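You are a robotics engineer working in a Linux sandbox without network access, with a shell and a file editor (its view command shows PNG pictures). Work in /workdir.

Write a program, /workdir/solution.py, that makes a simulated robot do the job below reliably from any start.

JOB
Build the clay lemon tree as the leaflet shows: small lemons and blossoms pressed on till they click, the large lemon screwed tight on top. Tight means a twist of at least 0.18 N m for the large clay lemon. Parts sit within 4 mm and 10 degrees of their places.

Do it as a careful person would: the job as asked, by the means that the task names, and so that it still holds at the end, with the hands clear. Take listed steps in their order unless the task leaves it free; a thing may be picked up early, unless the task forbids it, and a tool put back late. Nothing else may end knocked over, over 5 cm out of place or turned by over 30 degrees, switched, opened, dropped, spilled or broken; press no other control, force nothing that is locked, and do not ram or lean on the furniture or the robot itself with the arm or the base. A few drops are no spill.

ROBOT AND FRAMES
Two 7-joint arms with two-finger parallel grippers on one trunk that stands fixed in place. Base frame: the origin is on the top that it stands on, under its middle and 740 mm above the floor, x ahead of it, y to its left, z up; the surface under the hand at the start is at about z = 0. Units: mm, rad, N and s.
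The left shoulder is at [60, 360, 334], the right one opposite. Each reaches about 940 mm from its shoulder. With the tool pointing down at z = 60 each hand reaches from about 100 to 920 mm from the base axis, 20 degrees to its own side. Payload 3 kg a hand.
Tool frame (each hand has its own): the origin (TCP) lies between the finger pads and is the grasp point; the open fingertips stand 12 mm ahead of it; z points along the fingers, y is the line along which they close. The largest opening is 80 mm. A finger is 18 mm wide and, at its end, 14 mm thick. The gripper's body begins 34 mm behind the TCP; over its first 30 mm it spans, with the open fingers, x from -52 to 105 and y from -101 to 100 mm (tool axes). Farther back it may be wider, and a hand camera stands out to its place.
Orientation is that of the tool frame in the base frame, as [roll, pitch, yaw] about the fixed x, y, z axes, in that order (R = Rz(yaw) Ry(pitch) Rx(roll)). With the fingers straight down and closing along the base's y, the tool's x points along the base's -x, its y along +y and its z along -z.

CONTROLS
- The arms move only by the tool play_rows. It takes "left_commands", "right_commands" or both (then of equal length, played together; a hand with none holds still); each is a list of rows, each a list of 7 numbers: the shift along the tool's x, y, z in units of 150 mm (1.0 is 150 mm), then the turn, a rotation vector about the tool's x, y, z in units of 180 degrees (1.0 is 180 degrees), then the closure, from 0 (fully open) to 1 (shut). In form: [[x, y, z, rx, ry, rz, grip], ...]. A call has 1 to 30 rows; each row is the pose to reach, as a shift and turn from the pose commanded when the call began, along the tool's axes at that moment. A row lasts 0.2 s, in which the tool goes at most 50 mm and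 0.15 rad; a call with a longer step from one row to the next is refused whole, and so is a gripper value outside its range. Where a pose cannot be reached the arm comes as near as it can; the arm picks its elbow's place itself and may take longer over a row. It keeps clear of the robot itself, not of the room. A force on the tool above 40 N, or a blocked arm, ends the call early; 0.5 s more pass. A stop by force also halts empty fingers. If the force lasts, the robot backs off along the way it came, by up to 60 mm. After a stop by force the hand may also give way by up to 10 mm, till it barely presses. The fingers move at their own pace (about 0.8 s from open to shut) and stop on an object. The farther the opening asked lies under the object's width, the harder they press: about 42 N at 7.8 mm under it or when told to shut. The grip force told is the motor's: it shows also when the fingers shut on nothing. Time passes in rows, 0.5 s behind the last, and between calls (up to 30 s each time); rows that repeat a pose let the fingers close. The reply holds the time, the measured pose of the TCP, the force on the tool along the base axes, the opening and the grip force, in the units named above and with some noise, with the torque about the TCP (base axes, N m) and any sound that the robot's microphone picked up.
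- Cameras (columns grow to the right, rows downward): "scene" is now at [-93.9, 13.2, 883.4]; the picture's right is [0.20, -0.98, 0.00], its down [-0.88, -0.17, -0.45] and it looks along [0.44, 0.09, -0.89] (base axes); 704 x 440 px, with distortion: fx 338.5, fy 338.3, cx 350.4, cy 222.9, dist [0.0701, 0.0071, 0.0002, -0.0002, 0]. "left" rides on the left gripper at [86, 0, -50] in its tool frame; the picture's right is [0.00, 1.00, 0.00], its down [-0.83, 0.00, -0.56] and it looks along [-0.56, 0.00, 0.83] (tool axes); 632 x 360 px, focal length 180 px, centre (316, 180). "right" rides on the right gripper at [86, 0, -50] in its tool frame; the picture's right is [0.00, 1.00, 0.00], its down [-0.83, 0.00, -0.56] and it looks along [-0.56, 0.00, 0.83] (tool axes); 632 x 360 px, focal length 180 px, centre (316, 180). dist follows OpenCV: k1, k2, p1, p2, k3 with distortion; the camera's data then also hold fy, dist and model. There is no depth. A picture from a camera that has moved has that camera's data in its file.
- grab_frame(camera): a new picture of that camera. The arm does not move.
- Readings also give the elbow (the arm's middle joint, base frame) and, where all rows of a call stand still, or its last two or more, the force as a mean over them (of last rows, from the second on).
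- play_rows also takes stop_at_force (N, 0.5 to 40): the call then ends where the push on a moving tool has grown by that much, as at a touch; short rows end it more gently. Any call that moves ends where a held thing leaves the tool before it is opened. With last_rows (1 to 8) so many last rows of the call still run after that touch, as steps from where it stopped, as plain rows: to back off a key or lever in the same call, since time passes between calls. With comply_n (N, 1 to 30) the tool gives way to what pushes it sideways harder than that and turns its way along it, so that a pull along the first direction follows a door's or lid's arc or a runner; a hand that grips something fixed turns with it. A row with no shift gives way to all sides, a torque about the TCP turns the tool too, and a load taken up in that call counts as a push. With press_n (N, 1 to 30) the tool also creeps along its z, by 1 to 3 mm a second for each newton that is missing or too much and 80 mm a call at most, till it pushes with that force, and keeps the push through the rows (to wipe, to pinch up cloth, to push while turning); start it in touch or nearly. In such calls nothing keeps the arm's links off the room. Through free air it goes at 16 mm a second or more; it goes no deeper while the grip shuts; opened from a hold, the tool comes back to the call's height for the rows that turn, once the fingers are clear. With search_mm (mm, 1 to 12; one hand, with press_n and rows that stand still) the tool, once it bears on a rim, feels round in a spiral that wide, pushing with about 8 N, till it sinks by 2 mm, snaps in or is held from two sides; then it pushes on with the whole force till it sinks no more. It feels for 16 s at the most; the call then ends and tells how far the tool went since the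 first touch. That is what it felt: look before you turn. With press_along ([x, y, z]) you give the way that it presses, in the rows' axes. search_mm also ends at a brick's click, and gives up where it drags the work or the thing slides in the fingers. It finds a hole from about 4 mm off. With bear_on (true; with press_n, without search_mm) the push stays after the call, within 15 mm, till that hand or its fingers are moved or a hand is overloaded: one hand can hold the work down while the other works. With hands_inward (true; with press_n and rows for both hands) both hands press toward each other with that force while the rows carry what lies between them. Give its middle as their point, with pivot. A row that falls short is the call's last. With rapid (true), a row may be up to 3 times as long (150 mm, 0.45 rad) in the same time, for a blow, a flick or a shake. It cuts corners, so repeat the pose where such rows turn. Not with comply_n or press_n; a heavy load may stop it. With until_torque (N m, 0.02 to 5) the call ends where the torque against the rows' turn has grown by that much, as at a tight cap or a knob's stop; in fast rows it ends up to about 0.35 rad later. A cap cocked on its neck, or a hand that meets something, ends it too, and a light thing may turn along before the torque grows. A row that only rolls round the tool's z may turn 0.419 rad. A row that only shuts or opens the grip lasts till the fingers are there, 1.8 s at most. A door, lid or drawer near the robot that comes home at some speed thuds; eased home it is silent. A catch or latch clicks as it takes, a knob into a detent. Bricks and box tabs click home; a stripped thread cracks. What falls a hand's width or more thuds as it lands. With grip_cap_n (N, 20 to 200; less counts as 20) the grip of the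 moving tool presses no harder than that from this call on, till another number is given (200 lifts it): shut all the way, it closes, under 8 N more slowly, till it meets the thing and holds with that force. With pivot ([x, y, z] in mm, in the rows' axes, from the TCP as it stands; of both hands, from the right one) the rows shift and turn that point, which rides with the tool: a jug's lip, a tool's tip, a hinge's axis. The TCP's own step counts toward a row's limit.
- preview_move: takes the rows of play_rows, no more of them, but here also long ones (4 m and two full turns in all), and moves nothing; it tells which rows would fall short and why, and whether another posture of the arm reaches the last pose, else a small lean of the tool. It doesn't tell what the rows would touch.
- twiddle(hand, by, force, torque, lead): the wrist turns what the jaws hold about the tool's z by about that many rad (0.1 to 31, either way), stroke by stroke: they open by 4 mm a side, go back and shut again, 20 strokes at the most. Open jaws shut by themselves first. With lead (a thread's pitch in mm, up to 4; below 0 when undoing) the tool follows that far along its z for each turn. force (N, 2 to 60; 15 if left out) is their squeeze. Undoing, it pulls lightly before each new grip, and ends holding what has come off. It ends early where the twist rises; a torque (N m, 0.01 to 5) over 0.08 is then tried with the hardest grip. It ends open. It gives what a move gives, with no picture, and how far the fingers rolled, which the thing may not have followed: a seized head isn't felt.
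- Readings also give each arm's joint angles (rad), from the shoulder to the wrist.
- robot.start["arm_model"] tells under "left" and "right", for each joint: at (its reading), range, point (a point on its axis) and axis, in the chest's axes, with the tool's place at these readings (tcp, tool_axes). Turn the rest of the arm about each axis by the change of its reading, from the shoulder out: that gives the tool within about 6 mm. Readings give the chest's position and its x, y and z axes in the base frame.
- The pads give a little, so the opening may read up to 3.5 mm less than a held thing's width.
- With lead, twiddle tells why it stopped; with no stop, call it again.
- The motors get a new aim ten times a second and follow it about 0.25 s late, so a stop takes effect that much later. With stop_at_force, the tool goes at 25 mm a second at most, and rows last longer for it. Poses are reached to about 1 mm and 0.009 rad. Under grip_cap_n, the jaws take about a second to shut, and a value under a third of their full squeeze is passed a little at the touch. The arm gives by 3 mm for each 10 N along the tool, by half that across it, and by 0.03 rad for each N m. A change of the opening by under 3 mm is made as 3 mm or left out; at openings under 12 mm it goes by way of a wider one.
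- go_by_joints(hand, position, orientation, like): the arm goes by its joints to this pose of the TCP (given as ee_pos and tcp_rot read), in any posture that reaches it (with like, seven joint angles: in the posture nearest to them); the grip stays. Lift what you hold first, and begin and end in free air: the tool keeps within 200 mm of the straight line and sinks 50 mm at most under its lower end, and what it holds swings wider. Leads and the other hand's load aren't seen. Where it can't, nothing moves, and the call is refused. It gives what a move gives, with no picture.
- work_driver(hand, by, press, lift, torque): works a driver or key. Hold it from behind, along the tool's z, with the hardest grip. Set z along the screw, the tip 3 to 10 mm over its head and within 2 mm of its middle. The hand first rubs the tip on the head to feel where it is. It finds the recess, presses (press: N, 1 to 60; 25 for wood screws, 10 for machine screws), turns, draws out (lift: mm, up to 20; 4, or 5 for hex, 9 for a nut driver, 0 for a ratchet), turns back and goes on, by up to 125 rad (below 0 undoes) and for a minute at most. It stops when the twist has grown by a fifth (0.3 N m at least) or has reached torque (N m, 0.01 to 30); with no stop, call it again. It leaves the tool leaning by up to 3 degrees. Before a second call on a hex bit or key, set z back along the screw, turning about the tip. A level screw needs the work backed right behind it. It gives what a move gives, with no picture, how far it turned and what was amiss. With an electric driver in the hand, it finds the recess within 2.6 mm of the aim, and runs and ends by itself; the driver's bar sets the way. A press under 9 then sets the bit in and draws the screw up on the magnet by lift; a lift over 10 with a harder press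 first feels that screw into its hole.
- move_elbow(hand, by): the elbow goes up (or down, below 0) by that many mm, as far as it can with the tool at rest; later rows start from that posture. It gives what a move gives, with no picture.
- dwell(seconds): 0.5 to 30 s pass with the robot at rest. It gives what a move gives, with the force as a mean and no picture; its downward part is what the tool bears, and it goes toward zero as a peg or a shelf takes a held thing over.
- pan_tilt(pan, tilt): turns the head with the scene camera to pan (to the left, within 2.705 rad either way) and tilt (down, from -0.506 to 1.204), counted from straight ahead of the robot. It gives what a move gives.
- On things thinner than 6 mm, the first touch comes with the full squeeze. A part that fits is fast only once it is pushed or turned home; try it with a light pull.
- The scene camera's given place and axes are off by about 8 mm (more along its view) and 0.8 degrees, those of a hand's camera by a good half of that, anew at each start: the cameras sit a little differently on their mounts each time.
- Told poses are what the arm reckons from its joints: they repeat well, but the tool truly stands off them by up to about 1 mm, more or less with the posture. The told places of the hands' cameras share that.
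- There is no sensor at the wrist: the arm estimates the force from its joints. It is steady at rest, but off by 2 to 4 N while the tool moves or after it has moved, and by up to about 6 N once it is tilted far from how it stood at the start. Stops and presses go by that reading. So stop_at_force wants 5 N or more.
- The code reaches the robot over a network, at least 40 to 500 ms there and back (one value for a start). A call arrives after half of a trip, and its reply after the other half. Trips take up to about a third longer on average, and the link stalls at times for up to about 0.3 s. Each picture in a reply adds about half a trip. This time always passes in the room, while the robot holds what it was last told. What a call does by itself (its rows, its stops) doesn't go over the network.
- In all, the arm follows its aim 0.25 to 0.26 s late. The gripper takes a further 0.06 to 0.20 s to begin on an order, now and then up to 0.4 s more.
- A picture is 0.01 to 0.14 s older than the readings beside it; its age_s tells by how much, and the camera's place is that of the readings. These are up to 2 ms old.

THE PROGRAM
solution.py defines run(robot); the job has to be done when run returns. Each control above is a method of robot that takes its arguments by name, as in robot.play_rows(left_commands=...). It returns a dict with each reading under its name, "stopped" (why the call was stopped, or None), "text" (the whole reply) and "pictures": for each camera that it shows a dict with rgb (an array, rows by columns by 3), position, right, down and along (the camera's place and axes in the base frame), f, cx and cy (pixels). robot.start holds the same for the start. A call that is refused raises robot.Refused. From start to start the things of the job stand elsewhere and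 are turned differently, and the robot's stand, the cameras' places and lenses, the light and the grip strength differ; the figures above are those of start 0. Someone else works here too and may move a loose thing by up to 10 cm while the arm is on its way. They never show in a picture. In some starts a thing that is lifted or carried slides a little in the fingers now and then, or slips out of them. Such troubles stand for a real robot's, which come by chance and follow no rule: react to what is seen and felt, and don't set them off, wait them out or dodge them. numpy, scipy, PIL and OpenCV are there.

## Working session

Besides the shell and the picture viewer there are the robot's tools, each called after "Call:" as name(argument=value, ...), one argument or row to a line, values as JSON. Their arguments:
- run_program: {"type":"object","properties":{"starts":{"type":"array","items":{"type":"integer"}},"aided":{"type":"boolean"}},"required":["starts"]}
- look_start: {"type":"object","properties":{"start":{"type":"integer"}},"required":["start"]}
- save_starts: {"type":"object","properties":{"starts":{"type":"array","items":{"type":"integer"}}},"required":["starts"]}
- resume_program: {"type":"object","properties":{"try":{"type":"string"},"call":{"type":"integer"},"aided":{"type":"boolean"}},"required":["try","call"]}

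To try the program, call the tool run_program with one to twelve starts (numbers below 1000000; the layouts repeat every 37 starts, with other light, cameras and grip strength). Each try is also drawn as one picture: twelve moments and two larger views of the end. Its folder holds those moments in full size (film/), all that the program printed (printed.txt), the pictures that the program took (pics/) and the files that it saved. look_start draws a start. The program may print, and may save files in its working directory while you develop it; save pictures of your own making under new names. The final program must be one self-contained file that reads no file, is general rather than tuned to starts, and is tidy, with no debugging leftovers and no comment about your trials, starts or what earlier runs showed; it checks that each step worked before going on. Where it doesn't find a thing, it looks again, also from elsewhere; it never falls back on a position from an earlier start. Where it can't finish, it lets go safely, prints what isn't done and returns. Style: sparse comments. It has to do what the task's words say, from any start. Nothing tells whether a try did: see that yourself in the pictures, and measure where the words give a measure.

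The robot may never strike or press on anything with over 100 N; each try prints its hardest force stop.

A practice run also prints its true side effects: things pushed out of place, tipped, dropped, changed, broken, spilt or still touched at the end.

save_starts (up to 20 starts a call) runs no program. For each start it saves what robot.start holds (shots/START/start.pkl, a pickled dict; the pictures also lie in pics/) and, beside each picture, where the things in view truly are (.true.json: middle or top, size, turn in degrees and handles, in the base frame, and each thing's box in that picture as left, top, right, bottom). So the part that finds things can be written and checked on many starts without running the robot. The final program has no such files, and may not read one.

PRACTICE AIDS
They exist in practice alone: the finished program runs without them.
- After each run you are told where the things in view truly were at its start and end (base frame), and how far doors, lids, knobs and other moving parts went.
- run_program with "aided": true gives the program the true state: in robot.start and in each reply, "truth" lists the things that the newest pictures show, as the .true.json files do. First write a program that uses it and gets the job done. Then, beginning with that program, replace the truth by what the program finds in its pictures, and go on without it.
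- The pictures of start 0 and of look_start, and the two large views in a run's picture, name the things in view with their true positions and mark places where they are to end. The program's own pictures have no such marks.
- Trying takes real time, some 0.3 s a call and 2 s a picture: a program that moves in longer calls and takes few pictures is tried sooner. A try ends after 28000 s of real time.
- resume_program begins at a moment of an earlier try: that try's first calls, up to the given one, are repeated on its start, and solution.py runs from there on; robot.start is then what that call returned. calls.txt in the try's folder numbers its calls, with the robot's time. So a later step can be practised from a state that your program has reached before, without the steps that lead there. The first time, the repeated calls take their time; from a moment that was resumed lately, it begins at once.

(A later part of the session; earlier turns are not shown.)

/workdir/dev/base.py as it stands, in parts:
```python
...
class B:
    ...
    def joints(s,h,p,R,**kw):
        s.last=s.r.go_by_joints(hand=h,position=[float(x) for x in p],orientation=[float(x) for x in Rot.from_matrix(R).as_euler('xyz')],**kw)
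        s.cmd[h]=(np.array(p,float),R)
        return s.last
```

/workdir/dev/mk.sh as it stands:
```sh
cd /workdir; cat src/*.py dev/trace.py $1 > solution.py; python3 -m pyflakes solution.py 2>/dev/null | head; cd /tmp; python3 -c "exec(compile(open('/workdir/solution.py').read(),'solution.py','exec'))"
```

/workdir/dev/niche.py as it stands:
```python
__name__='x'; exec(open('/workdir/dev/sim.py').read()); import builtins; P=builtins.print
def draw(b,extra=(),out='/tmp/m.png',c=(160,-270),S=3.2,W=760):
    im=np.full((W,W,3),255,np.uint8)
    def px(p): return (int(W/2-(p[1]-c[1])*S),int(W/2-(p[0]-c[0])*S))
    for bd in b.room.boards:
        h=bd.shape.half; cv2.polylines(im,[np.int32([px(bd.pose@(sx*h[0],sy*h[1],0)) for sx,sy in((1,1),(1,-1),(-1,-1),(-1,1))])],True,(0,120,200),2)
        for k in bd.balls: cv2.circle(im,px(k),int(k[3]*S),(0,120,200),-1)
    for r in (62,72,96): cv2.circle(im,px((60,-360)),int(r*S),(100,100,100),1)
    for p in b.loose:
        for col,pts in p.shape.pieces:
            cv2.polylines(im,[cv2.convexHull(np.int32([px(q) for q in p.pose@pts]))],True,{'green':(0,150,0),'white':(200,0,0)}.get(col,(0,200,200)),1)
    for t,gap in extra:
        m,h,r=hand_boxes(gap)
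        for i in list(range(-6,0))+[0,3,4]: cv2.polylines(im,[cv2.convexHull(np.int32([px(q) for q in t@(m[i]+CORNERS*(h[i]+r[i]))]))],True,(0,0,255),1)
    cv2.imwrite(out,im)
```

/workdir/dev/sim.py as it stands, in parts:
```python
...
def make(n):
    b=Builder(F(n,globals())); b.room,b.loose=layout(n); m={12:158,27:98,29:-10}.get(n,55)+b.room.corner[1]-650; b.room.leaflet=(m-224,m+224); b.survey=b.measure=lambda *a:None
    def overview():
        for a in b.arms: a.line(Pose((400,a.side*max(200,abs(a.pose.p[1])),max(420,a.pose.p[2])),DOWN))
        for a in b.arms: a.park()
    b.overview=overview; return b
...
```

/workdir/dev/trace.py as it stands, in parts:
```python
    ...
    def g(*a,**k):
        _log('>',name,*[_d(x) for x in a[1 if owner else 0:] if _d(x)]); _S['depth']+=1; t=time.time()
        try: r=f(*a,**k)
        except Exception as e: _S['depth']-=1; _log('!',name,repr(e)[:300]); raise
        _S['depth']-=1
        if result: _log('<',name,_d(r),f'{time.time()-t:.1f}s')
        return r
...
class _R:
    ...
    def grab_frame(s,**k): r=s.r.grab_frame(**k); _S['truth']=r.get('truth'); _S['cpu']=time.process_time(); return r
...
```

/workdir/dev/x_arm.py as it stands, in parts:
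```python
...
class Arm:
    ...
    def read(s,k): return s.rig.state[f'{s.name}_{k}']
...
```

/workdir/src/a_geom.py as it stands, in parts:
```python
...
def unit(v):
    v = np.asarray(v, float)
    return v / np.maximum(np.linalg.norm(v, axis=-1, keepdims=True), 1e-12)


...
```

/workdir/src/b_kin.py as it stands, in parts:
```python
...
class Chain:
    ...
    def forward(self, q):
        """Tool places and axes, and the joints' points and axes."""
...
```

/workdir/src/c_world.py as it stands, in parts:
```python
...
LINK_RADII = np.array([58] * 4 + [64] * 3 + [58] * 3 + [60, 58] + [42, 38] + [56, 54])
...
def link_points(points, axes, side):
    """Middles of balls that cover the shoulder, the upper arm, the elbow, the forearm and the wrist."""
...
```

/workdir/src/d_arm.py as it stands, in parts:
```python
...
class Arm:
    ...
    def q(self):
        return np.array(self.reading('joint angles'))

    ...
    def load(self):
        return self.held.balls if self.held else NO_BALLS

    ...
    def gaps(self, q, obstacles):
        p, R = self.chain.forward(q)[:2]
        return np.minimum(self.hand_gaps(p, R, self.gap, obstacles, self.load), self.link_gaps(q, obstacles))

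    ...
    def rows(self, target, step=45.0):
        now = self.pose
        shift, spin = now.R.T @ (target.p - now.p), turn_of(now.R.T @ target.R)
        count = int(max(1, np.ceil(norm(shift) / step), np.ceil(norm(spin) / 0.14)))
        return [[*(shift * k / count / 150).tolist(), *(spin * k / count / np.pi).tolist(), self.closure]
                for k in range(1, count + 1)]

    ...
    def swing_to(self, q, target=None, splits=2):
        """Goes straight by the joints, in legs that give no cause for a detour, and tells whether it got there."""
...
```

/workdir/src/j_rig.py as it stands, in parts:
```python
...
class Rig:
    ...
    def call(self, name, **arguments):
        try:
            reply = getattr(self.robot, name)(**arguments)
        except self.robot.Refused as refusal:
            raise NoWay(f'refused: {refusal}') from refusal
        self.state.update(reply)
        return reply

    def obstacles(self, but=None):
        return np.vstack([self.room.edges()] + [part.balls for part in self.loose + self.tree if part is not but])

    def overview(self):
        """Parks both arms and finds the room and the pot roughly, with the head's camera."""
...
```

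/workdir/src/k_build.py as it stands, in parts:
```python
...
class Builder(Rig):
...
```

View /workdir/runs/042_start63/film.png

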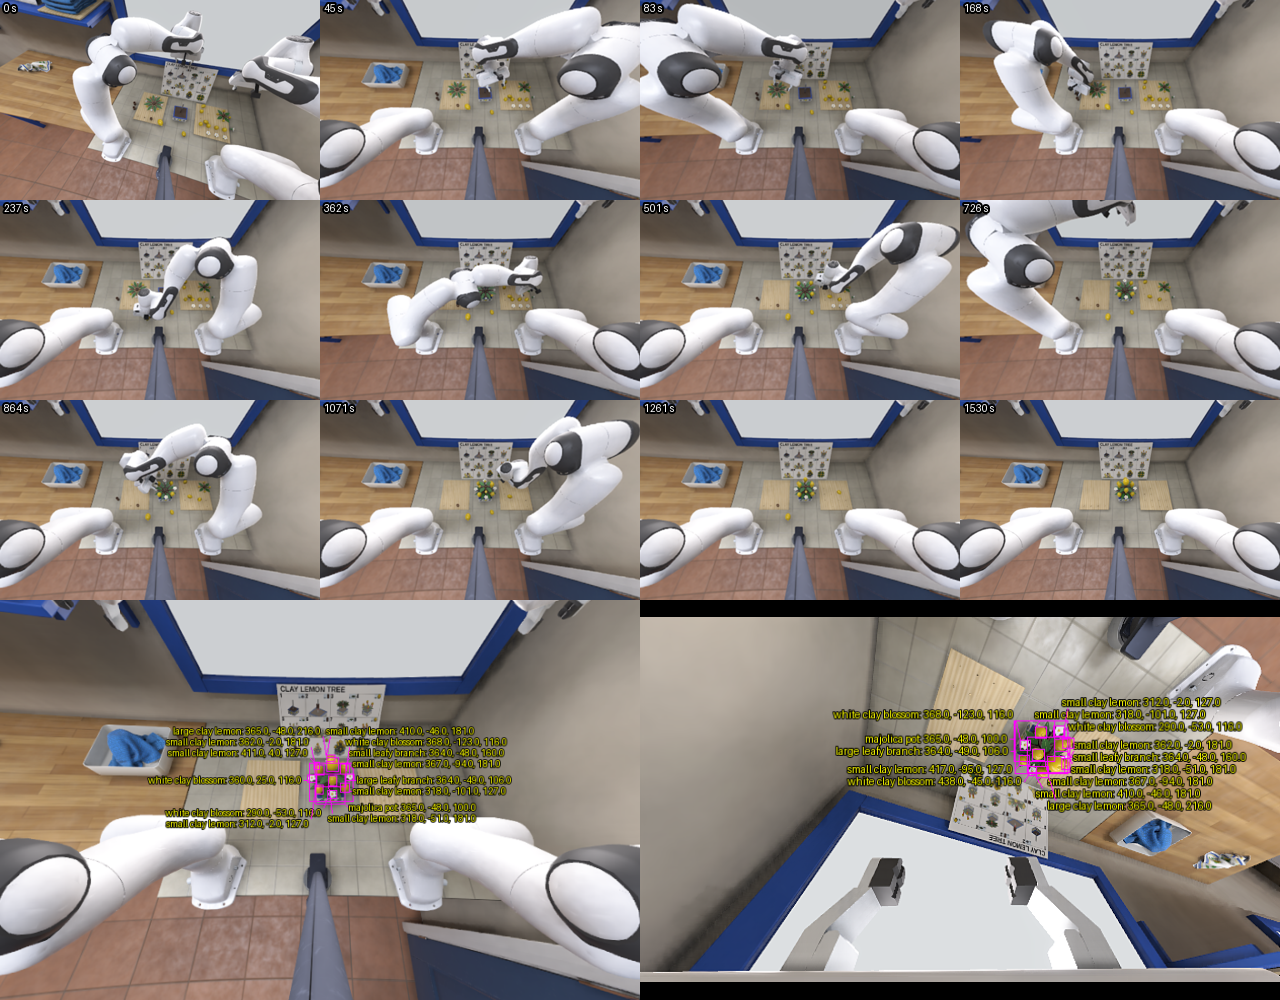

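```bash
cd /workdir && ls runs/042_start63 runs/042_start63/film; ls runs/042_start63/pics | head -5; python3 - <<'EOF'
import cv2,glob,numpy as np
ims=[]
for r in ('042_start63','042_start50','042_start75','042_start139'):
    f=sorted(glob.glob(f'/workdir/runs/{r}/pics/*scene.png'))[-1]; im=cv2.imread(f); cv2.putText(im,r,(10,20),0,0.6,(0,0,255),2); ims.append(im)
cv2.imwrite('/tmp/m.png',np.vstack([np.hstack(ims[:2]),np.hstack(ims[2:])]))
EOF
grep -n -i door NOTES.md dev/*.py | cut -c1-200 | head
```

```text
runs/042_start63:
calls.txt
ck1.pkl
ck10.pkl
ck11.pkl
ck12.pkl
ck13.pkl
ck14.pkl
ck15.pkl
ck16.pkl
ck17.pkl
ck18.pkl
ck2.pkl
ck3.pkl
ck4.pkl
ck5.pkl
ck6.pkl
ck7.pkl
ck8.pkl
ck9.pkl
film
film.png
joints.txt
log.txt
pics
printed.txt
solution.py
v

runs/042_start63/film:
00_0s.png
01_45s.png
02_83s.png
03_168s.png
04_237s.png
05_362s.png
06_501s.png
07_726s.png
08_864s.png
09_1071s.png
10_1261s.png
11_1530s.png
000_left.json
000_left.png
000_right.json
000_right.png
000_scene.json
NOTES.md:27:Pipeline written: src/h_plan, j_rig, k_build; `sh dev/mk.sh [extra.py]` builds solution.py with dev/trace.py (log.txt + v/NNN.png/pkl in run dir). Try 022: right upper arm hit unmodelled S
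```

View /tmp/m.png

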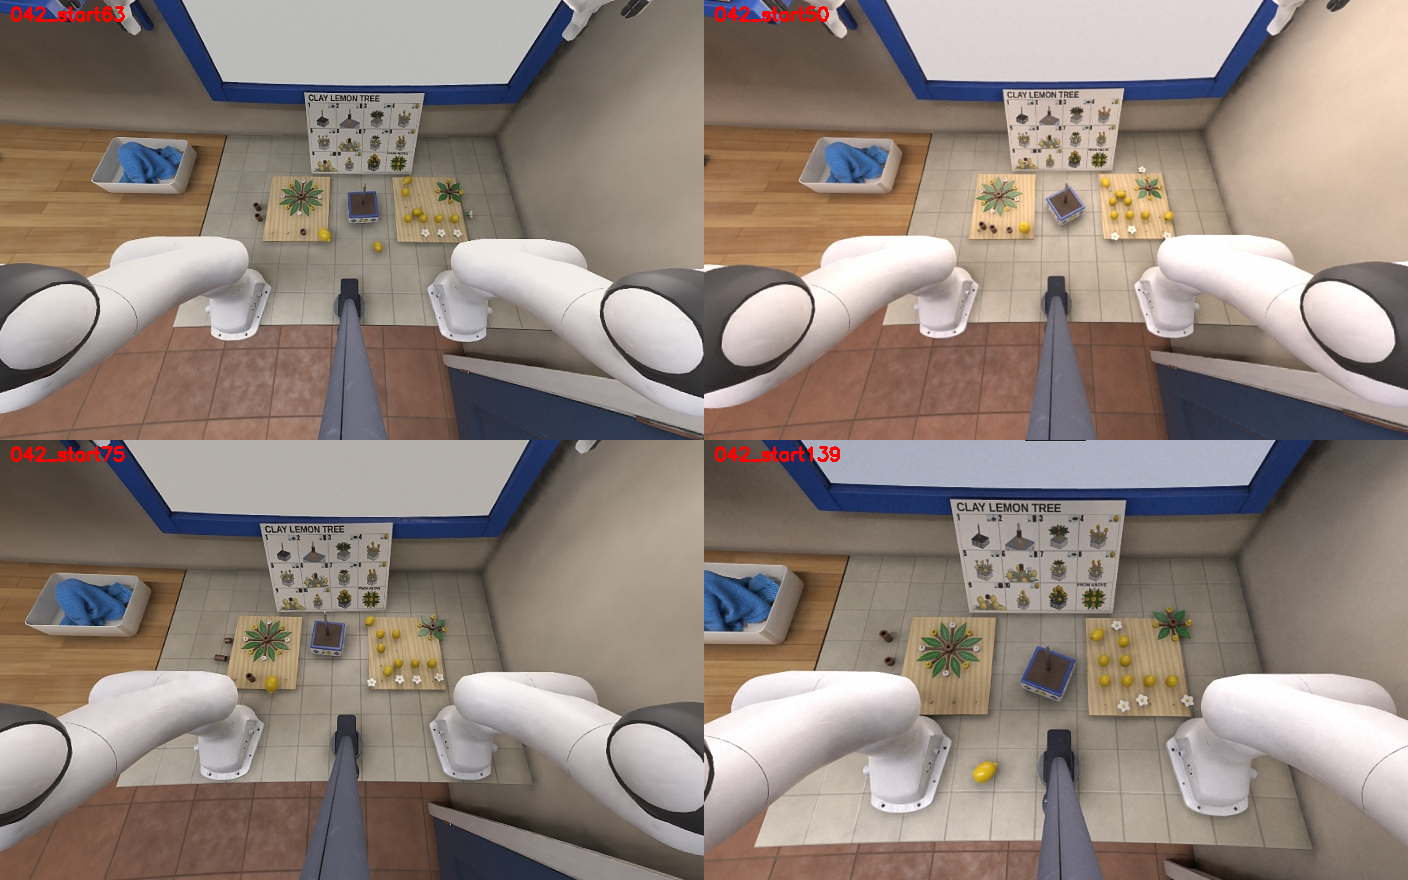

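```bash
cd /workdir && cat > dev/x_door.py <<'EOF'

def _run(robot):
    b=Builder(robot); b.overview(); L,R=b.arms
    R.swing_to(np.array([0.5,-0.1,0,2.0,0,1.3,-0.4]))
    for pan,tilt in((-1.6,0.45),(-2.0,0.5),(-1.1,0.45),(1.6,0.45),(2.3,0.5)):
        b.call('pan_tilt',pan=pan,tilt=tilt); robot.grab_frame(camera='scene')
EOF
sh dev/mk.sh dev/x_door.py; python3 - <<'EOF' 2>&1 | grep -v FAKE
exec(open('/workdir/dev/niche.py').read())
for n in (26,0):
    b=make(n); b.overview(); a=b.arms[1]; q=np.linspace(a.q,[0.5,-0.1,0,2.0,0,1.3,-0.4],8); P(a.gaps(q,b.obstacles()).round(),a.chain.forward(q[-1])[0])
EOF
```

```text
[114. 120. 135. 147. 139. 114.  98.  90.] [[ 513.23546463 -112.21467948  398.63808489]]
[41. 41. 42. 43. 44. 46. 45. 37.] [[ 513.24540103 -112.48087375  399.08356126]]
```

Call:
run_program(
  starts=[63,75],
  aided=true,
)

```text
start 63: the program ran to its end; ended at 30 s after 19 calls; force stops 0; side effects: none; picture: runs/043_start63/film.png
truly, at the start (base frame, mm): majolica pot middle [365.0, -48.0, 100.0], turned 93.0 degrees; long trunk piece middle [370.0, 358.0, 18.0], turned 124.0 degrees; long trunk piece middle [324.0, 346.0, 18.0], turned -81.0 degrees; short trunk piece middle [266.0, 174.0, 18.0], turned -90.0 degrees; large leafy branch middle [420.0, 194.0, 19.0], turned -91.0 degrees; small leafy branch middle [449.0, -400.0, 19.0], turned 176.0 degrees; small clay lemon middle [320.0, -220.0, 31.0], turned -90.0 degrees; small clay lemon middle [320.0, -278.0, 31.0], turned -90.0 degrees; small clay lemon middle [320.0, -336.0, 31.0], turned -90.0 degrees; small clay lemon middle [320.0, -394.0, 31.0], turned -90.0 degrees; white clay blossom middle [350.0, -460.0, 10.0], turned -56.0 degrees; white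 clay blossom middle [262.0, -278.0, 20.0], turned -90.0 degrees; white clay blossom middle [262.0, -336.0, 20.0], turned -90.0 degrees; white clay blossom middle [262.0, -394.0, 20.0], turned -90.0 degrees; small clay lemon middle [213.0, -103.0, 15.0], turned -76.0 degrees; small clay lemon middle [493.0, -232.0, 25.0], turned -122.0 degrees
truly, at the end (base frame, mm): majolica pot middle [365.0, -48.0, 100.0], turned 93.0 degrees; long trunk piece middle [370.0, 358.0, 18.0], turned 124.0 degrees; long trunk piece middle [324.0, 346.0, 18.0], turned -81.0 degrees; short trunk piece middle [266.0, 174.0, 18.0], turned -90.0 degrees; large leafy branch middle [420.0, 194.0, 19.0], turned -91.0 degrees; small leafy branch middle [449.0, -400.0, 19.0], turned 176.0 degrees; small clay lemon middle [213.0, -103.0, 15.0], turned -76.0 degrees; small clay lemon middle [493.0, -232.0, 25.0], turned -122.0 degrees; small clay lemon middle [436.0, -220.0, 31.0], turned -90.0 degrees; large clay lemon middle [247.0, 90.0, 31.0], turned -43.0 degrees; leaflet middle [638.0, -47.0, 133.0], turned -90.0 degrees
real 31 cpu 1 calls 13 looks 0 []

start 75: the program ran to its end; ended at 22 s after 19 calls; force stops 0; side effects: none; picture: runs/043_start75/film.png
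truly, at the start (base frame, mm): majolica pot middle [365.0, 68.0, 100.0], turned 174.0 degrees; long trunk piece middle [296.0, 443.0, 11.0], turned -9.0 degrees; long trunk piece middle [217.0, 324.0, 27.0], turned -91.0 degrees; short trunk piece middle [366.0, 431.0, 11.0], turned 5.0 degrees; large leafy branch middle [369.0, 293.0, 19.0], turned -91.0 degrees; small leafy branch middle [424.0, -316.0, 19.0], turned 77.0 degrees; small clay lemon middle [447.0, -85.0, 25.0], turned 77.0 degrees; small clay lemon middle [270.0, -178.0, 31.0], turned -90.0 degrees; small clay lemon middle [270.0, -236.0, 31.0], turned -90.0 degrees; small clay lemon middle [270.0, -294.0, 31.0], turned -90.0 degrees; white clay blossom middle [200.0, -83.0, 20.0], turned 85.0 degrees; white clay blossom middle [212.0, -178.0, 20.0], turned -90.0 degrees; white clay blossom middle [212.0, -236.0, 20.0], turned -90.0 degrees; white clay blossom middle [220.0, -312.0, 20.0], turned -33.0 degrees; small clay lemon middle [328.0, -120.0, 31.0], turned -90.0 degrees; small clay lemon middle [241.0, -140.0, 24.0], turned -130.0 degrees
truly, at the end (base frame, mm): majolica pot middle [365.0, 68.0, 100.0], turned 174.0 degrees; long trunk piece middle [296.0, 443.0, 11.0], turned -9.0 degrees; long trunk piece middle [217.0, 324.0, 27.0], turned -91.0 degrees; short trunk piece middle [366.0, 431.0, 11.0], turned 5.0 degrees; large leafy branch middle [369.0, 293.0, 19.0], turned -91.0 degrees; small leafy branch middle [424.0, -316.0, 19.0], turned 77.0 degrees; small clay lemon middle [447.0, -85.0, 25.0], turned 77.0 degrees; small clay lemon middle [270.0, -178.0, 31.0], turned -90.0 degrees; white clay blossom middle [200.0, -83.0, 20.0], turned 85.0 degrees; small clay lemon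 middle [328.0, -120.0, 31.0], turned -90.0 degrees; small clay lemon middle [241.0, -140.0, 24.0], turned -130.0 degrees; small clay lemon middle [386.0, -120.0, 31.0], turned -90.0 degrees; small clay lemon middle [386.0, -178.0, 31.0], turned -90.0 degrees; large clay lemon middle [191.0, 251.0, 30.0], turned 119.0 degrees; leaflet middle [597.0, 63.0, 133.0], turned -88.0 degrees; fruit board middle [328.0, -207.0, 9.0], turned -90.0 degrees
real 26 cpu 1 calls 13 looks 0 []
```

```bash
cd /workdir && ls runs/043_start63/pics/*scene.png; python3 - <<'EOF'
import cv2,glob,numpy as np
f=sorted(glob.glob('/workdir/runs/043_start63/pics/*scene.png')); g=sorted(glob.glob('/workdir/runs/043_start75/pics/*scene.png'))
ims=[cv2.imread(x) for x in (f[2],f[3],g[2],g[3],f[5],f[6])]
cv2.imwrite('/tmp/m.png',np.vstack([np.hstack(ims[k:k+2]) for k in (0,2,4)]))
EOF
```

```text
runs/043_start63/pics/000_scene.png
runs/043_start63/pics/010_scene.png
runs/043_start63/pics/014_scene.png
runs/043_start63/pics/016_scene.png
runs/043_start63/pics/018_scene.png
runs/043_start63/pics/020_scene.png
runs/043_start63/pics/022_scene.png
```

View /tmp/m.png

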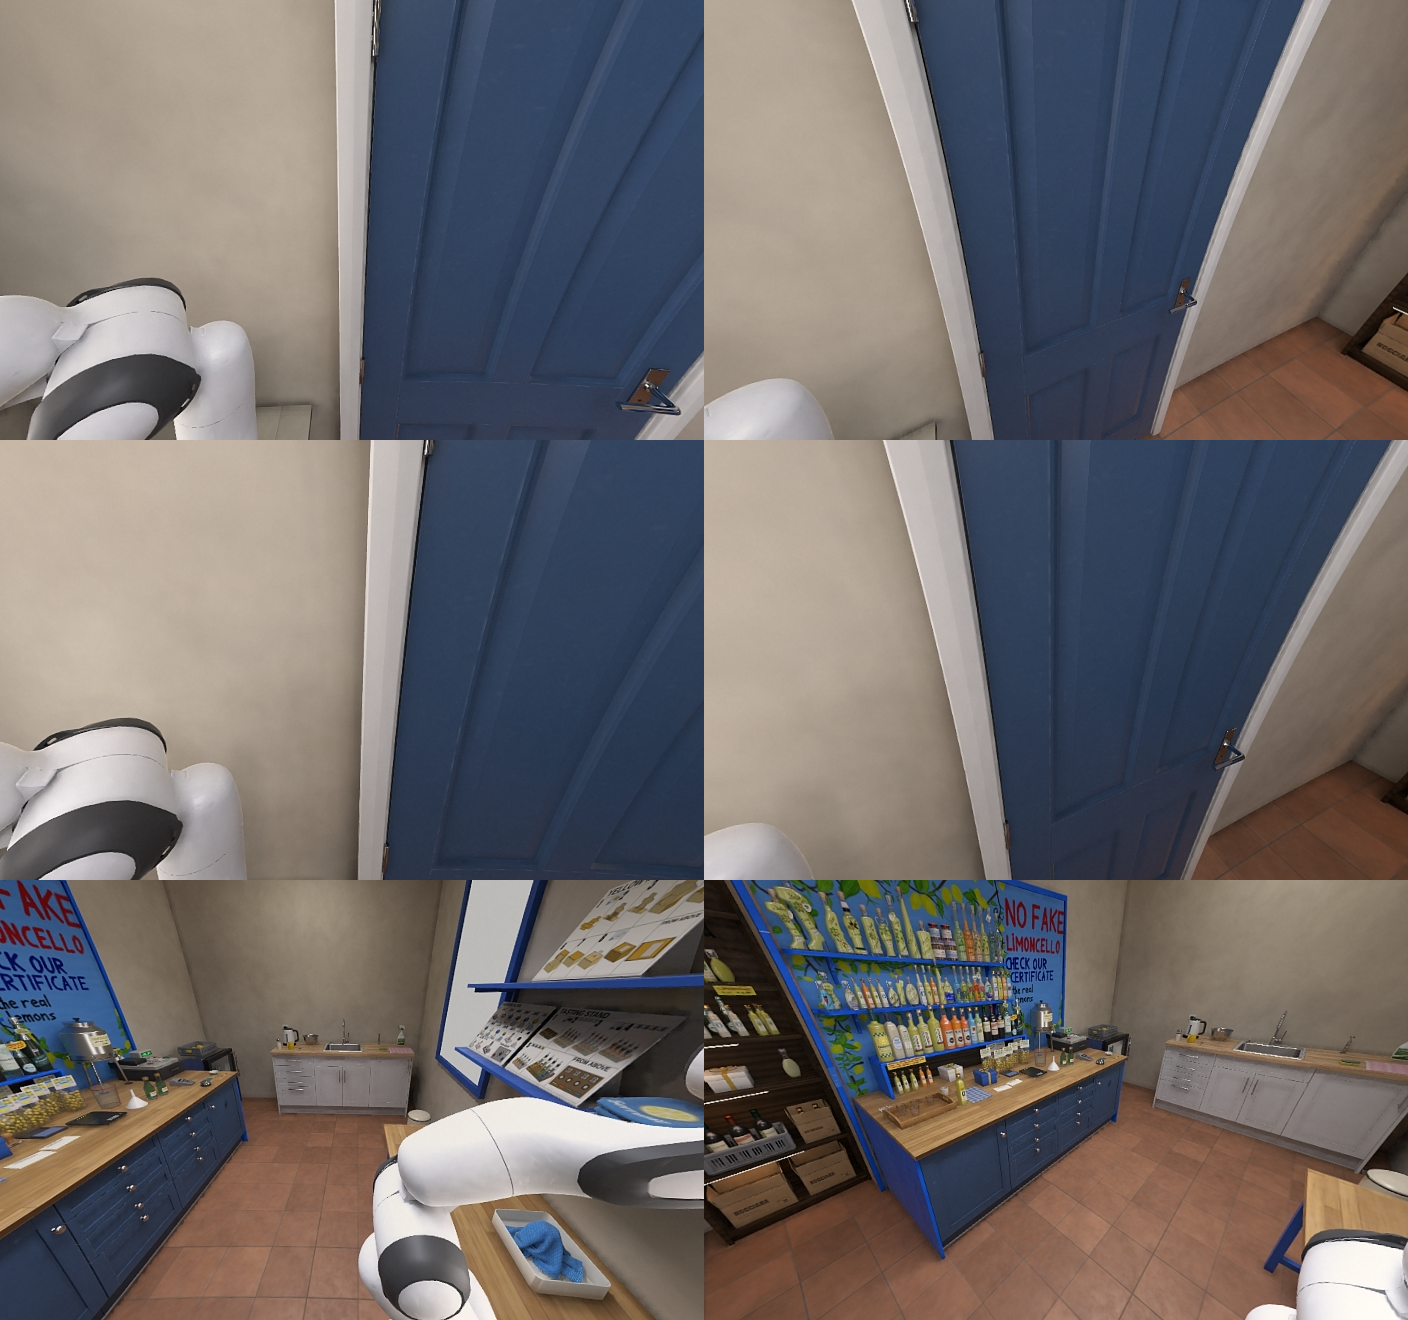

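```bash
cd /workdir && cat > /tmp/t_door.py <<'EOF'
exec(open('/workdir/dev/niche.py').read()); import json
np.set_printoptions(suppress=True,linewidth=200)
def ray(run,k,px):
    f=sorted(glob.glob(f'/workdir/runs/{run}/pics/*scene.json'))[k]; c=json.load(open(f))
    K=np.array([[c['f'],0,c['cx']],[0,c.get('fy',c['f']),c['cy']],[0,0,1]]); xy=cv2.undistortPoints(np.float64([[px]]),K,np.float64(c['dist']))[0,0]
    return np.array(c['position']),unit(np.array(c['right'])*xy[0]+np.array(c['down'])*xy[1]+c['along'])
C={r:pickle.load(open(f'/workdir/runs/042_start{r}/ck1.pkl','rb'))['corner'] for r in(63,75)}; P(C)
def tri(obs):
    A=0;B=0
    for r,k,px in obs:
        p,d=ray(f'043_start{r}',k,px); M=np.eye(3)-np.outer(d,d); A=A+M; B=B+M@(p-C[r])
    return np.linalg.solve(A,B).round()
P('hinge low',tri([(63,2,(362,372)),(63,3,(279,363)),(75,2,(386,417)),(75,3,(303,394))]))
P('hinge top',tri([(63,2,(376,56)),(63,3,(210,22)),(75,2,(429,15))]))
P('handle tip',tri([(63,2,(619,404)),(63,3,(468,311)),(75,3,(512,328))]),'elbow',tri([(63,2,(678,411)),(63,3,(491,303)),(75,3,(538,318))]))
for r,k,px in((63,2,(335,20)),(63,2,(340,420)),(75,2,(371,20)),(75,2,(358,400))):
    p,d=ray(f'043_start{r}',k,px); p=p-C[r]; P('frame edge',[(p+d*(y-p[1])/d[1]).round() for y in(-1182,-1140)])
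b=make(0); a=b.arms[1]; rows=[]
for f in sorted(glob.glob('/workdir/runs/0[34]*/joints.txt')):
    d=os.path.dirname(f)
    if not os.path.exists(d+'/ck1.pkl'): continue
    c=pickle.load(open(d+'/ck1.pkl','rb'))['corner']
    for l in open(f):
        w=l.split()
        if w[1]!='right': continue
        v=np.array(w[4:],float); q=np.linspace(v[:7],v[14:],8); L=link_points(*a.chain.forward(q)[2:],a.side)-c
        g=np.hypot(np.maximum(L[...,0]+90,0),np.maximum(L[...,1]+1067,0))-LINK_RADII; i=np.unravel_index(g.argmin(),g.shape)
        rows.append((round(g.min(),1),d[-12:],w[0],i[1],L[i].round()))
for r in sorted(rows,key=lambda r:r[0])[:22]: P(*r)
EOF
python3 /tmp/t_door.py 2>&1 | grep -v FAKE; grep -l "leant" runs/0[34]*/log.txt
```

```text
{63: array([-54., 549.,   0.]), 75: array([-105.,  651.,    0.])}
hinge low [ -159. -1178.   178.]
hinge top [ -161. -1133.  1005.]
handle tip [ -872. -1110.   152.] elbow [ -988. -1101.   159.]
frame edge [array([  -98., -1182.,  1051.]), array([  -99., -1140.,  1042.])]
frame edge [array([  -87., -1182.,   -88.]), array([  -88., -1140.,    -7.])]
frame edge [array([  -98., -1182.,  1019.]), array([  -94., -1140.,  1012.])]
frame edge [array([  -91., -1182.,   243.]), array([  -87., -1140.,   311.])]
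-7.7 040_start105 660 6 [  -58. -1021.   488.]
-7.7 040_start105 661 6 [  -58. -1021.   488.]
0.5 /042_start63 391 7 [  -78. -1010.   584.]
0.5 /042_start63 393 7 [  -78. -1010.   584.]
0.7 /042_start63 390 7 [  -78. -1010.   584.]
4.8 /042_start75 29 6 [  -37. -1023.   511.]
9.6 /042_start58 29 6 [  -39. -1014.   512.]
10.7 /042_start42 24 6 [  -31. -1021.   521.]
10.7 /042_start73 24 6 [  -30. -1023.   522.]
10.8 /039_start29 24 6 [  -30. -1023.   522.]
11.3 040_start103 24 6 [  -28. -1025.   521.]
11.5 /040_start88 24 6 [  -30. -1021.   521.]
11.9 /042_start58 26 6 [  -55. -1000.   492.]
12.1 041_start140 24 6 [  -30. -1020.   521.]
12.3 /042_start58 79 6 [  -54. -1000.   493.]
12.3 /042_start58 80 6 [  -54. -1000.   493.]
12.4 /039_start41 350 6 [  -54. -1000.   494.]
12.4 /039_start41 353 6 [  -54. -1000.   494.]
12.4 /039_start41 421 6 [  -54. -1000.   494.]
12.4 /039_start41 424 6 [  -54. -1000.   494.]
12.7 /042_start58 81 6 [ -54. -999.  493.]
12.7 /042_start58 82 6 [ -54. -999.  493.]
runs/042_start63/log.txt
```

```bash
cd /workdir && cat > /tmp/t_wall.py <<'EOF'
exec(open('/workdir/dev/niche.py').read())
np.set_printoptions(suppress=True,linewidth=200)
b=make(0); G=[]; W=[]
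for f in sorted(glob.glob('/workdir/runs/0[34]*/joints.txt')):
    d=os.path.dirname(f)
    if not os.path.exists(d+'/ck1.pkl'): continue
    c=pickle.load(open(d+'/ck1.pkl','rb'))['corner']
    for l in open(f):
        w=l.split(); a=b.arms[w[1]=='right']
        v=np.array(w[4:],float); q=np.linspace(v[:7],v[14:],8); L=link_points(*a.chain.forward(q)[2:],a.side)-c
        G.append((L[...,1]+1182-LINK_RADII).min(0))
G=np.sort(G,0); P(len(G)); P(G[[0,2,5,20,100]].round())
EOF
python3 /tmp/t_wall.py 2>&1 | grep -v FAKE; sed -n '700,802p' runs/042_start139/log.txt | cut -c1-210
```

```text
8666
[[ 41.  83.  92.  56.  73.  49.  25.  23.  72. 107.  68.  80. 106.  86.  64.  64.]
 [ 41.  83.  93.  64.  74.  50.  26.  24.  73. 110.  71.  83. 125. 126.  69. 103.]
 [ 41.  83.  93.  64.  74.  51.  27.  25.  76. 110.  76.  84. 130. 133.  70. 105.]
 [ 41.  83. 106.  97.  77.  55.  32.  29.  79. 117.  84. 100. 153. 175.  97. 146.]
 [ 41.  83. 123. 134.  84.  68.  51.  40.  91. 135. 103. 119. 177. 213. 114. 174.]]
1113 > add large lemon 18
1113  > inspect large lemon(-27.0 196.2 23.6) t95 h-51 y107.0 s0.84
1114  approach opt[left c3.5 (-71 175 62) z(0.82 -0.00 -0.57) x(0.6 -0.0 0.8) g80] FAILED
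1114  approach opt[left c5.2 (-89 175 109) z(0.82 -0.00 -0.57) x(0.6 -0.0 0.8) g80] FAILED
1114  approach opt[left c6.8 (-114 175 174) z(0.82 -0.00 -0.57) x(0.6 -0.0 0.8) g80] FAILED
1114  approach opt[left c7.8 (-38 159 87) z(0.37 0.21 -0.91) x(0.8 0.5 0.4) g80] FAILED
1127  POSTURE left (0.10 -1.17 0.09 1.71 -0.25 2.57 -0.50) (1.77 -1.00 0.07 1.66 0.13 2.70 1.49)
1132  < inspect v167 large lemon(-25.8 196.7 26.0) t98 h-52 y88.2 s0.67 
1132  > inspect large lemon(-25.8 196.7 26.0) t98 h-52 y88.2 s0.67
1133  POSTURE left (2.05 -1.53 0.76 2.38 0.38 1.96 0.62) (2.35 -1.26 0.73 2.40 0.23 1.84 0.93)
1143  < inspect v169 large lemon(-25.0 196.5 25.9) t99 h-54 y163.8 s0.84 
1146  approach opt[left c14.5 (-9 173 25) z(0.77 0.15 -0.63) x(0.6 -0.0 0.8) g72 lean146] FAILED
1152  approach opt[left c15.7 (-10 173 27) z(0.12 0.28 -0.95) x(-0.6 0.8 0.2) g58 lean-90] FAILED
1155  POSTURE left (1.85 -1.53 0.57 2.84 2.55 1.73 -0.83) (2.32 -1.26 0.37 2.78 2.27 1.39 -1.15)
1158  approach opt[left c15.8 (-11 169 25) z(0.28 0.32 -0.90) x(0.3 0.8 0.4) g71 lean-95] FAILED
1162  approach opt[left c15.8 (-11 171 25) z(0.53 0.27 -0.80) x(0.6 0.6 0.6) g76 lean-140] FAILED
1167  approach opt[left c19.2 (-12 170 27) z(0.53 0.27 -0.80) x(-0.6 -0.6 -0.6) g76 lean140] 
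1167  > pick large lemon(-25.0 196.5 25.9) t99 h-54 y163.8 s0.84 opt[left c19.2 (-12 170 27) z(0.53 0.27 -0.80) x(-0.6 -0.6 -0.6) g76 lean140]
1169   fit pick v170 large lemon(-24.9 197.1 26.6) t99 h-53 y126.5 s0.41 d (0.3 0.7 0.7) ray 0.3 rot (0.0 -0.0 0.4)
1170   . play_rows l {'stop_at_force': 8} (-12.0 171.7 27.0) F (-2 1 0) gap 76.0
1171   . play_rows l {'grip_cap_n': 25} (-12.0 171.7 27.0) F (-2 1 -0) gap 59.3
1172   . play_rows l {'stop_at_force': 25} (-15.2 175.8 76.9) F (-2 -1 -1) gap 59.3
1172  > put_down left
1172   approach opt[left c2.1 (319 254 36) z(-0.58 0.27 -0.77) x(-0.7 0.4 0.6) g68 lean140] FAILED
1172   approach opt[left c2.6 (349 359 36) z(-0.58 0.27 -0.77) x(-0.7 0.4 0.6) g68 lean140] FAILED
1172   approach opt[left c3.0 (334 -253 36) z(-0.60 -0.22 -0.77) x(-0.7 -0.2 0.6) g68 lean140] FAILED
1172   approach opt[left c3.0 (349 362 36) z(-0.60 -0.22 -0.77) x(-0.7 -0.2 0.6) g68 lean140] FAILED
1172   approach opt[left c3.0 (332 -257 37) z(-0.22 0.38 -0.90) x(-0.2 0.9 0.4) g68 lean140] FAILED
1172   approach opt[left c3.1 (333 -255 37) z(-0.42 0.11 -0.90) x(-0.8 0.5 0.4) g68 lean140] FAILED
1172   approach opt[left c3.2 (317 251 36) z(-0.22 0.60 -0.77) x(-0.2 0.7 0.6) g68 lean140] FAILED
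1172   approach opt[left c3.4 (330 -258 37) z(0.11 0.42 -0.90) x(0.5 0.8 0.4) g68 lean140] FAILED
1172  ! put_down Trouble('the large lemon cannot be brought to its place in this grasp')
1172 ! add Trouble('the large lemon cannot be brought to its place in this grasp')
1172 > free_hands
1172  > put_down left
1172   approach opt[left c2.7 (334 359 36) z(-0.58 0.27 -0.77) x(-0.7 0.4 0.6) g68 lean140] FAILED
1172   approach opt[left c3.0 (319 -253 36) z(-0.60 -0.22 -0.77) x(-0.7 -0.2 0.6) g68 lean140] FAILED
1172   approach opt[left c3.1 (317 -257 37) z(-0.22 0.38 -0.90) x(-0.2 0.9 0.4) g68 lean140] FAILED
1172   approach opt[left c3.2 (318 -255 37) z(-0.42 0.11 -0.90) x(-0.8 0.5 0.4) g68 lean140] FAILED
1172   approach opt[left c3.2 (334 362 36) z(-0.60 -0.22 -0.77) x(-0.7 -0.2 0.6) g68 lean140] FAILED
1172   approach opt[left c3.5 (319 257 36) z(-0.60 -0.22 -0.77) x(-0.7 -0.2 0.6) g68 lean140] FAILED
1172   approach opt[left c3.5 (315 -253 37) z(-0.13 -0.22 -0.97) x(-1.0 -0.2 0.2) g68 lean140] FAILED
1173   . go_by_joints l  (-15.7 176.5 111.2) F (-1 1 0) gap 36.0 stopped (left hand): the held thing left the tool
1173  ! put_down Trouble('move stopped: stopped (left hand): the held thing left the tool; the commanded pose is now the measured one')
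1173 ! free_hands Trouble('move stopped: stopped (left hand): the held thing left the tool; the commanded pose is now the measured one')
1173 > free_hands
1173 > survey
1175 > free_hands
1175 > survey
1204 fit locate_pot v176 pot(237.2 26.9 -0.7) t0 h70 y68.6 s0.68 d (0.3 -0.1 -0.1) ray -0.0 rot (0.0 -0.0 -0.2)
1204 < survey v176 (-153.0 651.0 0.0) (-171 277) pot(237.2 26.9 -0.7) t0 h70 y68.6 s0.84 ['(-0.2 3.0 -1.6)', '(0.9 -4.2 -2.4)']
1204     large lemon(-54.7 231.3 18.7) t86 h105 y-75.7 s0.71
1204     board(277.2 303.4 -0.2) t0 h96 y0.4 s0.48
1204     board(278.0 -207.4 -0.2) t0 h40 y0.1 s0.81
1204 > add large lemon 18
1204  > inspect large lemon(-54.7 231.3 18.7) t86 h105 y-75.7 s0.71
1205  approach opt[left c3.8 (-115 227 62) z(0.71 0.41 -0.57) x(0.5 0.3 0.8) g80] FAILED
1213  < inspect v178 large lemon(-51.1 233.5 18.6) t85 h111 y160.9 s0.83 
1213  > inspect large lemon(-51.1 233.5 18.6) t85 h111 y160.9 s0.83
1219  < inspect v180 large lemon(-51.2 233.3 18.7) t85 h110 y87.9 s0.84 
1221  REFUSED go_by_joints it found no way there; nothing  left (1.58 -0.40 1.04 2.64 0.36 1.48 -0.34) (0.73 -0.99 1.95 2.68 0.82 1.64 -0.70)
1223  REFUSED go_by_joints it found no way there; nothing  left (1.15 -0.68 1.49 2.66 0.58 1.55 -0.51) (0.73 -0.99 1.95 2.68 0.82 1.64 -0.70)
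1225  REFUSED go_by_joints it found no way there; nothing  left (0.93 -0.77 1.73 2.67 0.67 1.55 -0.56) (0.73 -0.99 1.95 2.68 0.82 1.64 -0.70)
1227  REFUSED go_by_joints it found no way there; nothing  left (1.69 0.48 1.51 2.84 1.34 1.29 -0.80) (0.35 -0.48 2.17 2.73 0.47 1.31 -0.34)
1229  REFUSED go_by_joints it found no way there; nothing  left (1.06 0.01 1.80 2.79 0.90 1.29 -0.56) (0.35 -0.48 2.17 2.73 0.47 1.31 -0.34)
1231  REFUSED go_by_joints it found no way there; nothing  left (0.70 -0.24 1.98 2.76 0.69 1.31 -0.46) (0.35 -0.48 2.17 2.73 0.47 1.31 -0.34)
1233  REFUSED go_by_joints it found no way there; nothing  left (2.60 -0.49 -0.08 2.84 0.22 1.42 -0.70) (2.50 0.24 -0.13 2.76 0.12 1.20 -0.01)
1235  REFUSED go_by_joints it found no way there; nothing  left (2.49 -0.12 -0.04 2.80 0.18 1.31 -0.36) (2.50 0.24 -0.13 2.76 0.12 1.20 -0.01)
1237  REFUSED go_by_joints it found no way there; nothing  left (2.45 0.06 -0.04 2.78 0.15 1.25 -0.18) (2.50 0.24 -0.13 2.76 0.12 1.20 -0.01)
1238  approach opt[left c15.1 (-63 259 25) z(0.55 0.67 -0.50) x(0.3 0.4 0.9) g72 lean140] FAILED
1241  approach opt[left c20.9 (-63 259 25) z(0.61 0.62 -0.49) x(0.2 0.5 0.9) g72 lean128] FAILED
1244  approach opt[left c27.4 (-65 259 28) z(0.67 0.57 -0.48) x(0.2 0.5 0.8) g70 lean117] 
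1244  > pick large lemon(-51.2 233.3 18.7) t85 h110 y87.9 s0.84 opt[left c27.4 (-65 259 28) z(0.67 0.57 -0.48) x(0.2 0.5 0.8) g70 lean117]
1246   fit pick v181 large lemon(-51.4 233.3 19.0) t85 h110 y109.6 s0.72 d (-0.1 0.0 0.2) ray -0.2 rot (-0.2 -0.1 -0.2)
1247   . play_rows l {'stop_at_force': 8} (-65.1 258.5 28.0) F (-4 1 1) gap 69.0
1248   . play_rows l {'grip_cap_n': 25} (-65.5 257.3 27.9) F (-6 -3 0) gap 50.2
1249   . play_rows l {'stop_at_force': 25} (-70.8 257.9 37.8) F (-11 -6 -6) gap 49.5 left hand out of reach, approached as far as the arm can: row 2 (row 2: the arm would meet the robot's body; short by 14.0 mm
1250   . play_rows l {'stop_at_force': 25} (-70.8 257.9 37.8) F (-11 -6 -6) gap 49.5 left hand out of reach, approached as far as the arm can: row 1 (row 1: the arm would meet the robot's body; short by 13.0 mm
1251   . play_rows l {'stop_at_force': 25} (-70.8 257.9 37.8) F (-11 -6 -6) gap 49.5 left hand out of reach, approached as far as the arm can: row 1 (row 1: the arm would meet the robot's body; short by 13.0 mm
1252   . play_rows l {'stop_at_force': 25} (-70.8 257.9 37.8) F (-11 -6 -6) gap 49.5 left hand out of reach, approached as far as the arm can: row 1 (row 1: the arm would meet the robot's body; short by 13.0 mm
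1252  ! pick Trouble('the left arm fell short')
1252 ! add Trouble('the left arm fell short')
1252 > free_hands
1254  . play_rows l {'stop_at_force': 15} (-71.5 257.4 63.4) F (-3 0 0) gap 49.5
1255  . play_rows l {'stop_at_force': 15} (-75.6 253.7 62.7) F (-2 1 -0) gap 49.5
1257  . play_rows l {'stop_at_force': 15} (-80.6 249.8 87.8) F (-2 0 -0) gap 49.5
1259  . play_rows l {'stop_at_force': 15} (-85.4 246.8 113.0) F (-2 0 0) gap 49.5
1261  . play_rows l {'stop_at_force': 15} (-89.8 242.5 137.9) F (-2 2 -1) gap 49.5
1261  > put_down left
1261   approach opt[left c2.9 (317 -255 38) z(-0.51 0.13 -0.85) x(-0.8 0.1 0.5) g59 lean117] FAILED
1261   approach opt[left c3.0 (316 -253 38) z(-0.46 -0.27 -0.85) x(-0.7 -0.5 0.5) g59 lean117] FAILED
1269   approach opt[left c3.0 (317 -254 38) z(-0.27 0.22 -0.94) x(-0.5 0.8 0.3) g59 lean117] 
1271   truth held 
1271   fit check_hold v182 large lemon(347.8 -259.1 81.7) t90 h180 y-90.1 s0.41 d (2.7 -4.5 0.7) ray 2.7 rot (0.2 -0.2 -0.4)
1272   . play_rows l {'stop_at_force': 6} (316.6 -254.6 39.4) F (-2 -0 -0) gap 49.1 stopped in row 11 (left hand): touch
1274 > survey
1315 fit locate_pot v191 pot(237.2 26.8 -0.7) t0 h38 y68.8 s0.67 d (0.0 -0.1 0.0) ray -0.1 rot (0.0 0.0 0.1)
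1315 < survey v191 (-153.0 651.0 0.0) (-171 277) pot(237.2 26.8 -0.7) t0 h38 y68.8 s0.84 ['(-0.2 3.0 -1.6)', '(0.9 -4.2 -2.4)']
1315     large lemon(367.5 -264.9 20.3) t68 h-172 y-145.0 s0.84
1315     board(277.3 303.9 -0.4) t0 h73 y0.1 s0.58
1315     board(278.1 -207.2 -0.3) t0 h3 y0.0 s0.78
1315 > add large lemon 18
1315  > inspect large lemon(367.5 -264.9 20.3) t68 h-172 y-145.0 s0.84
```

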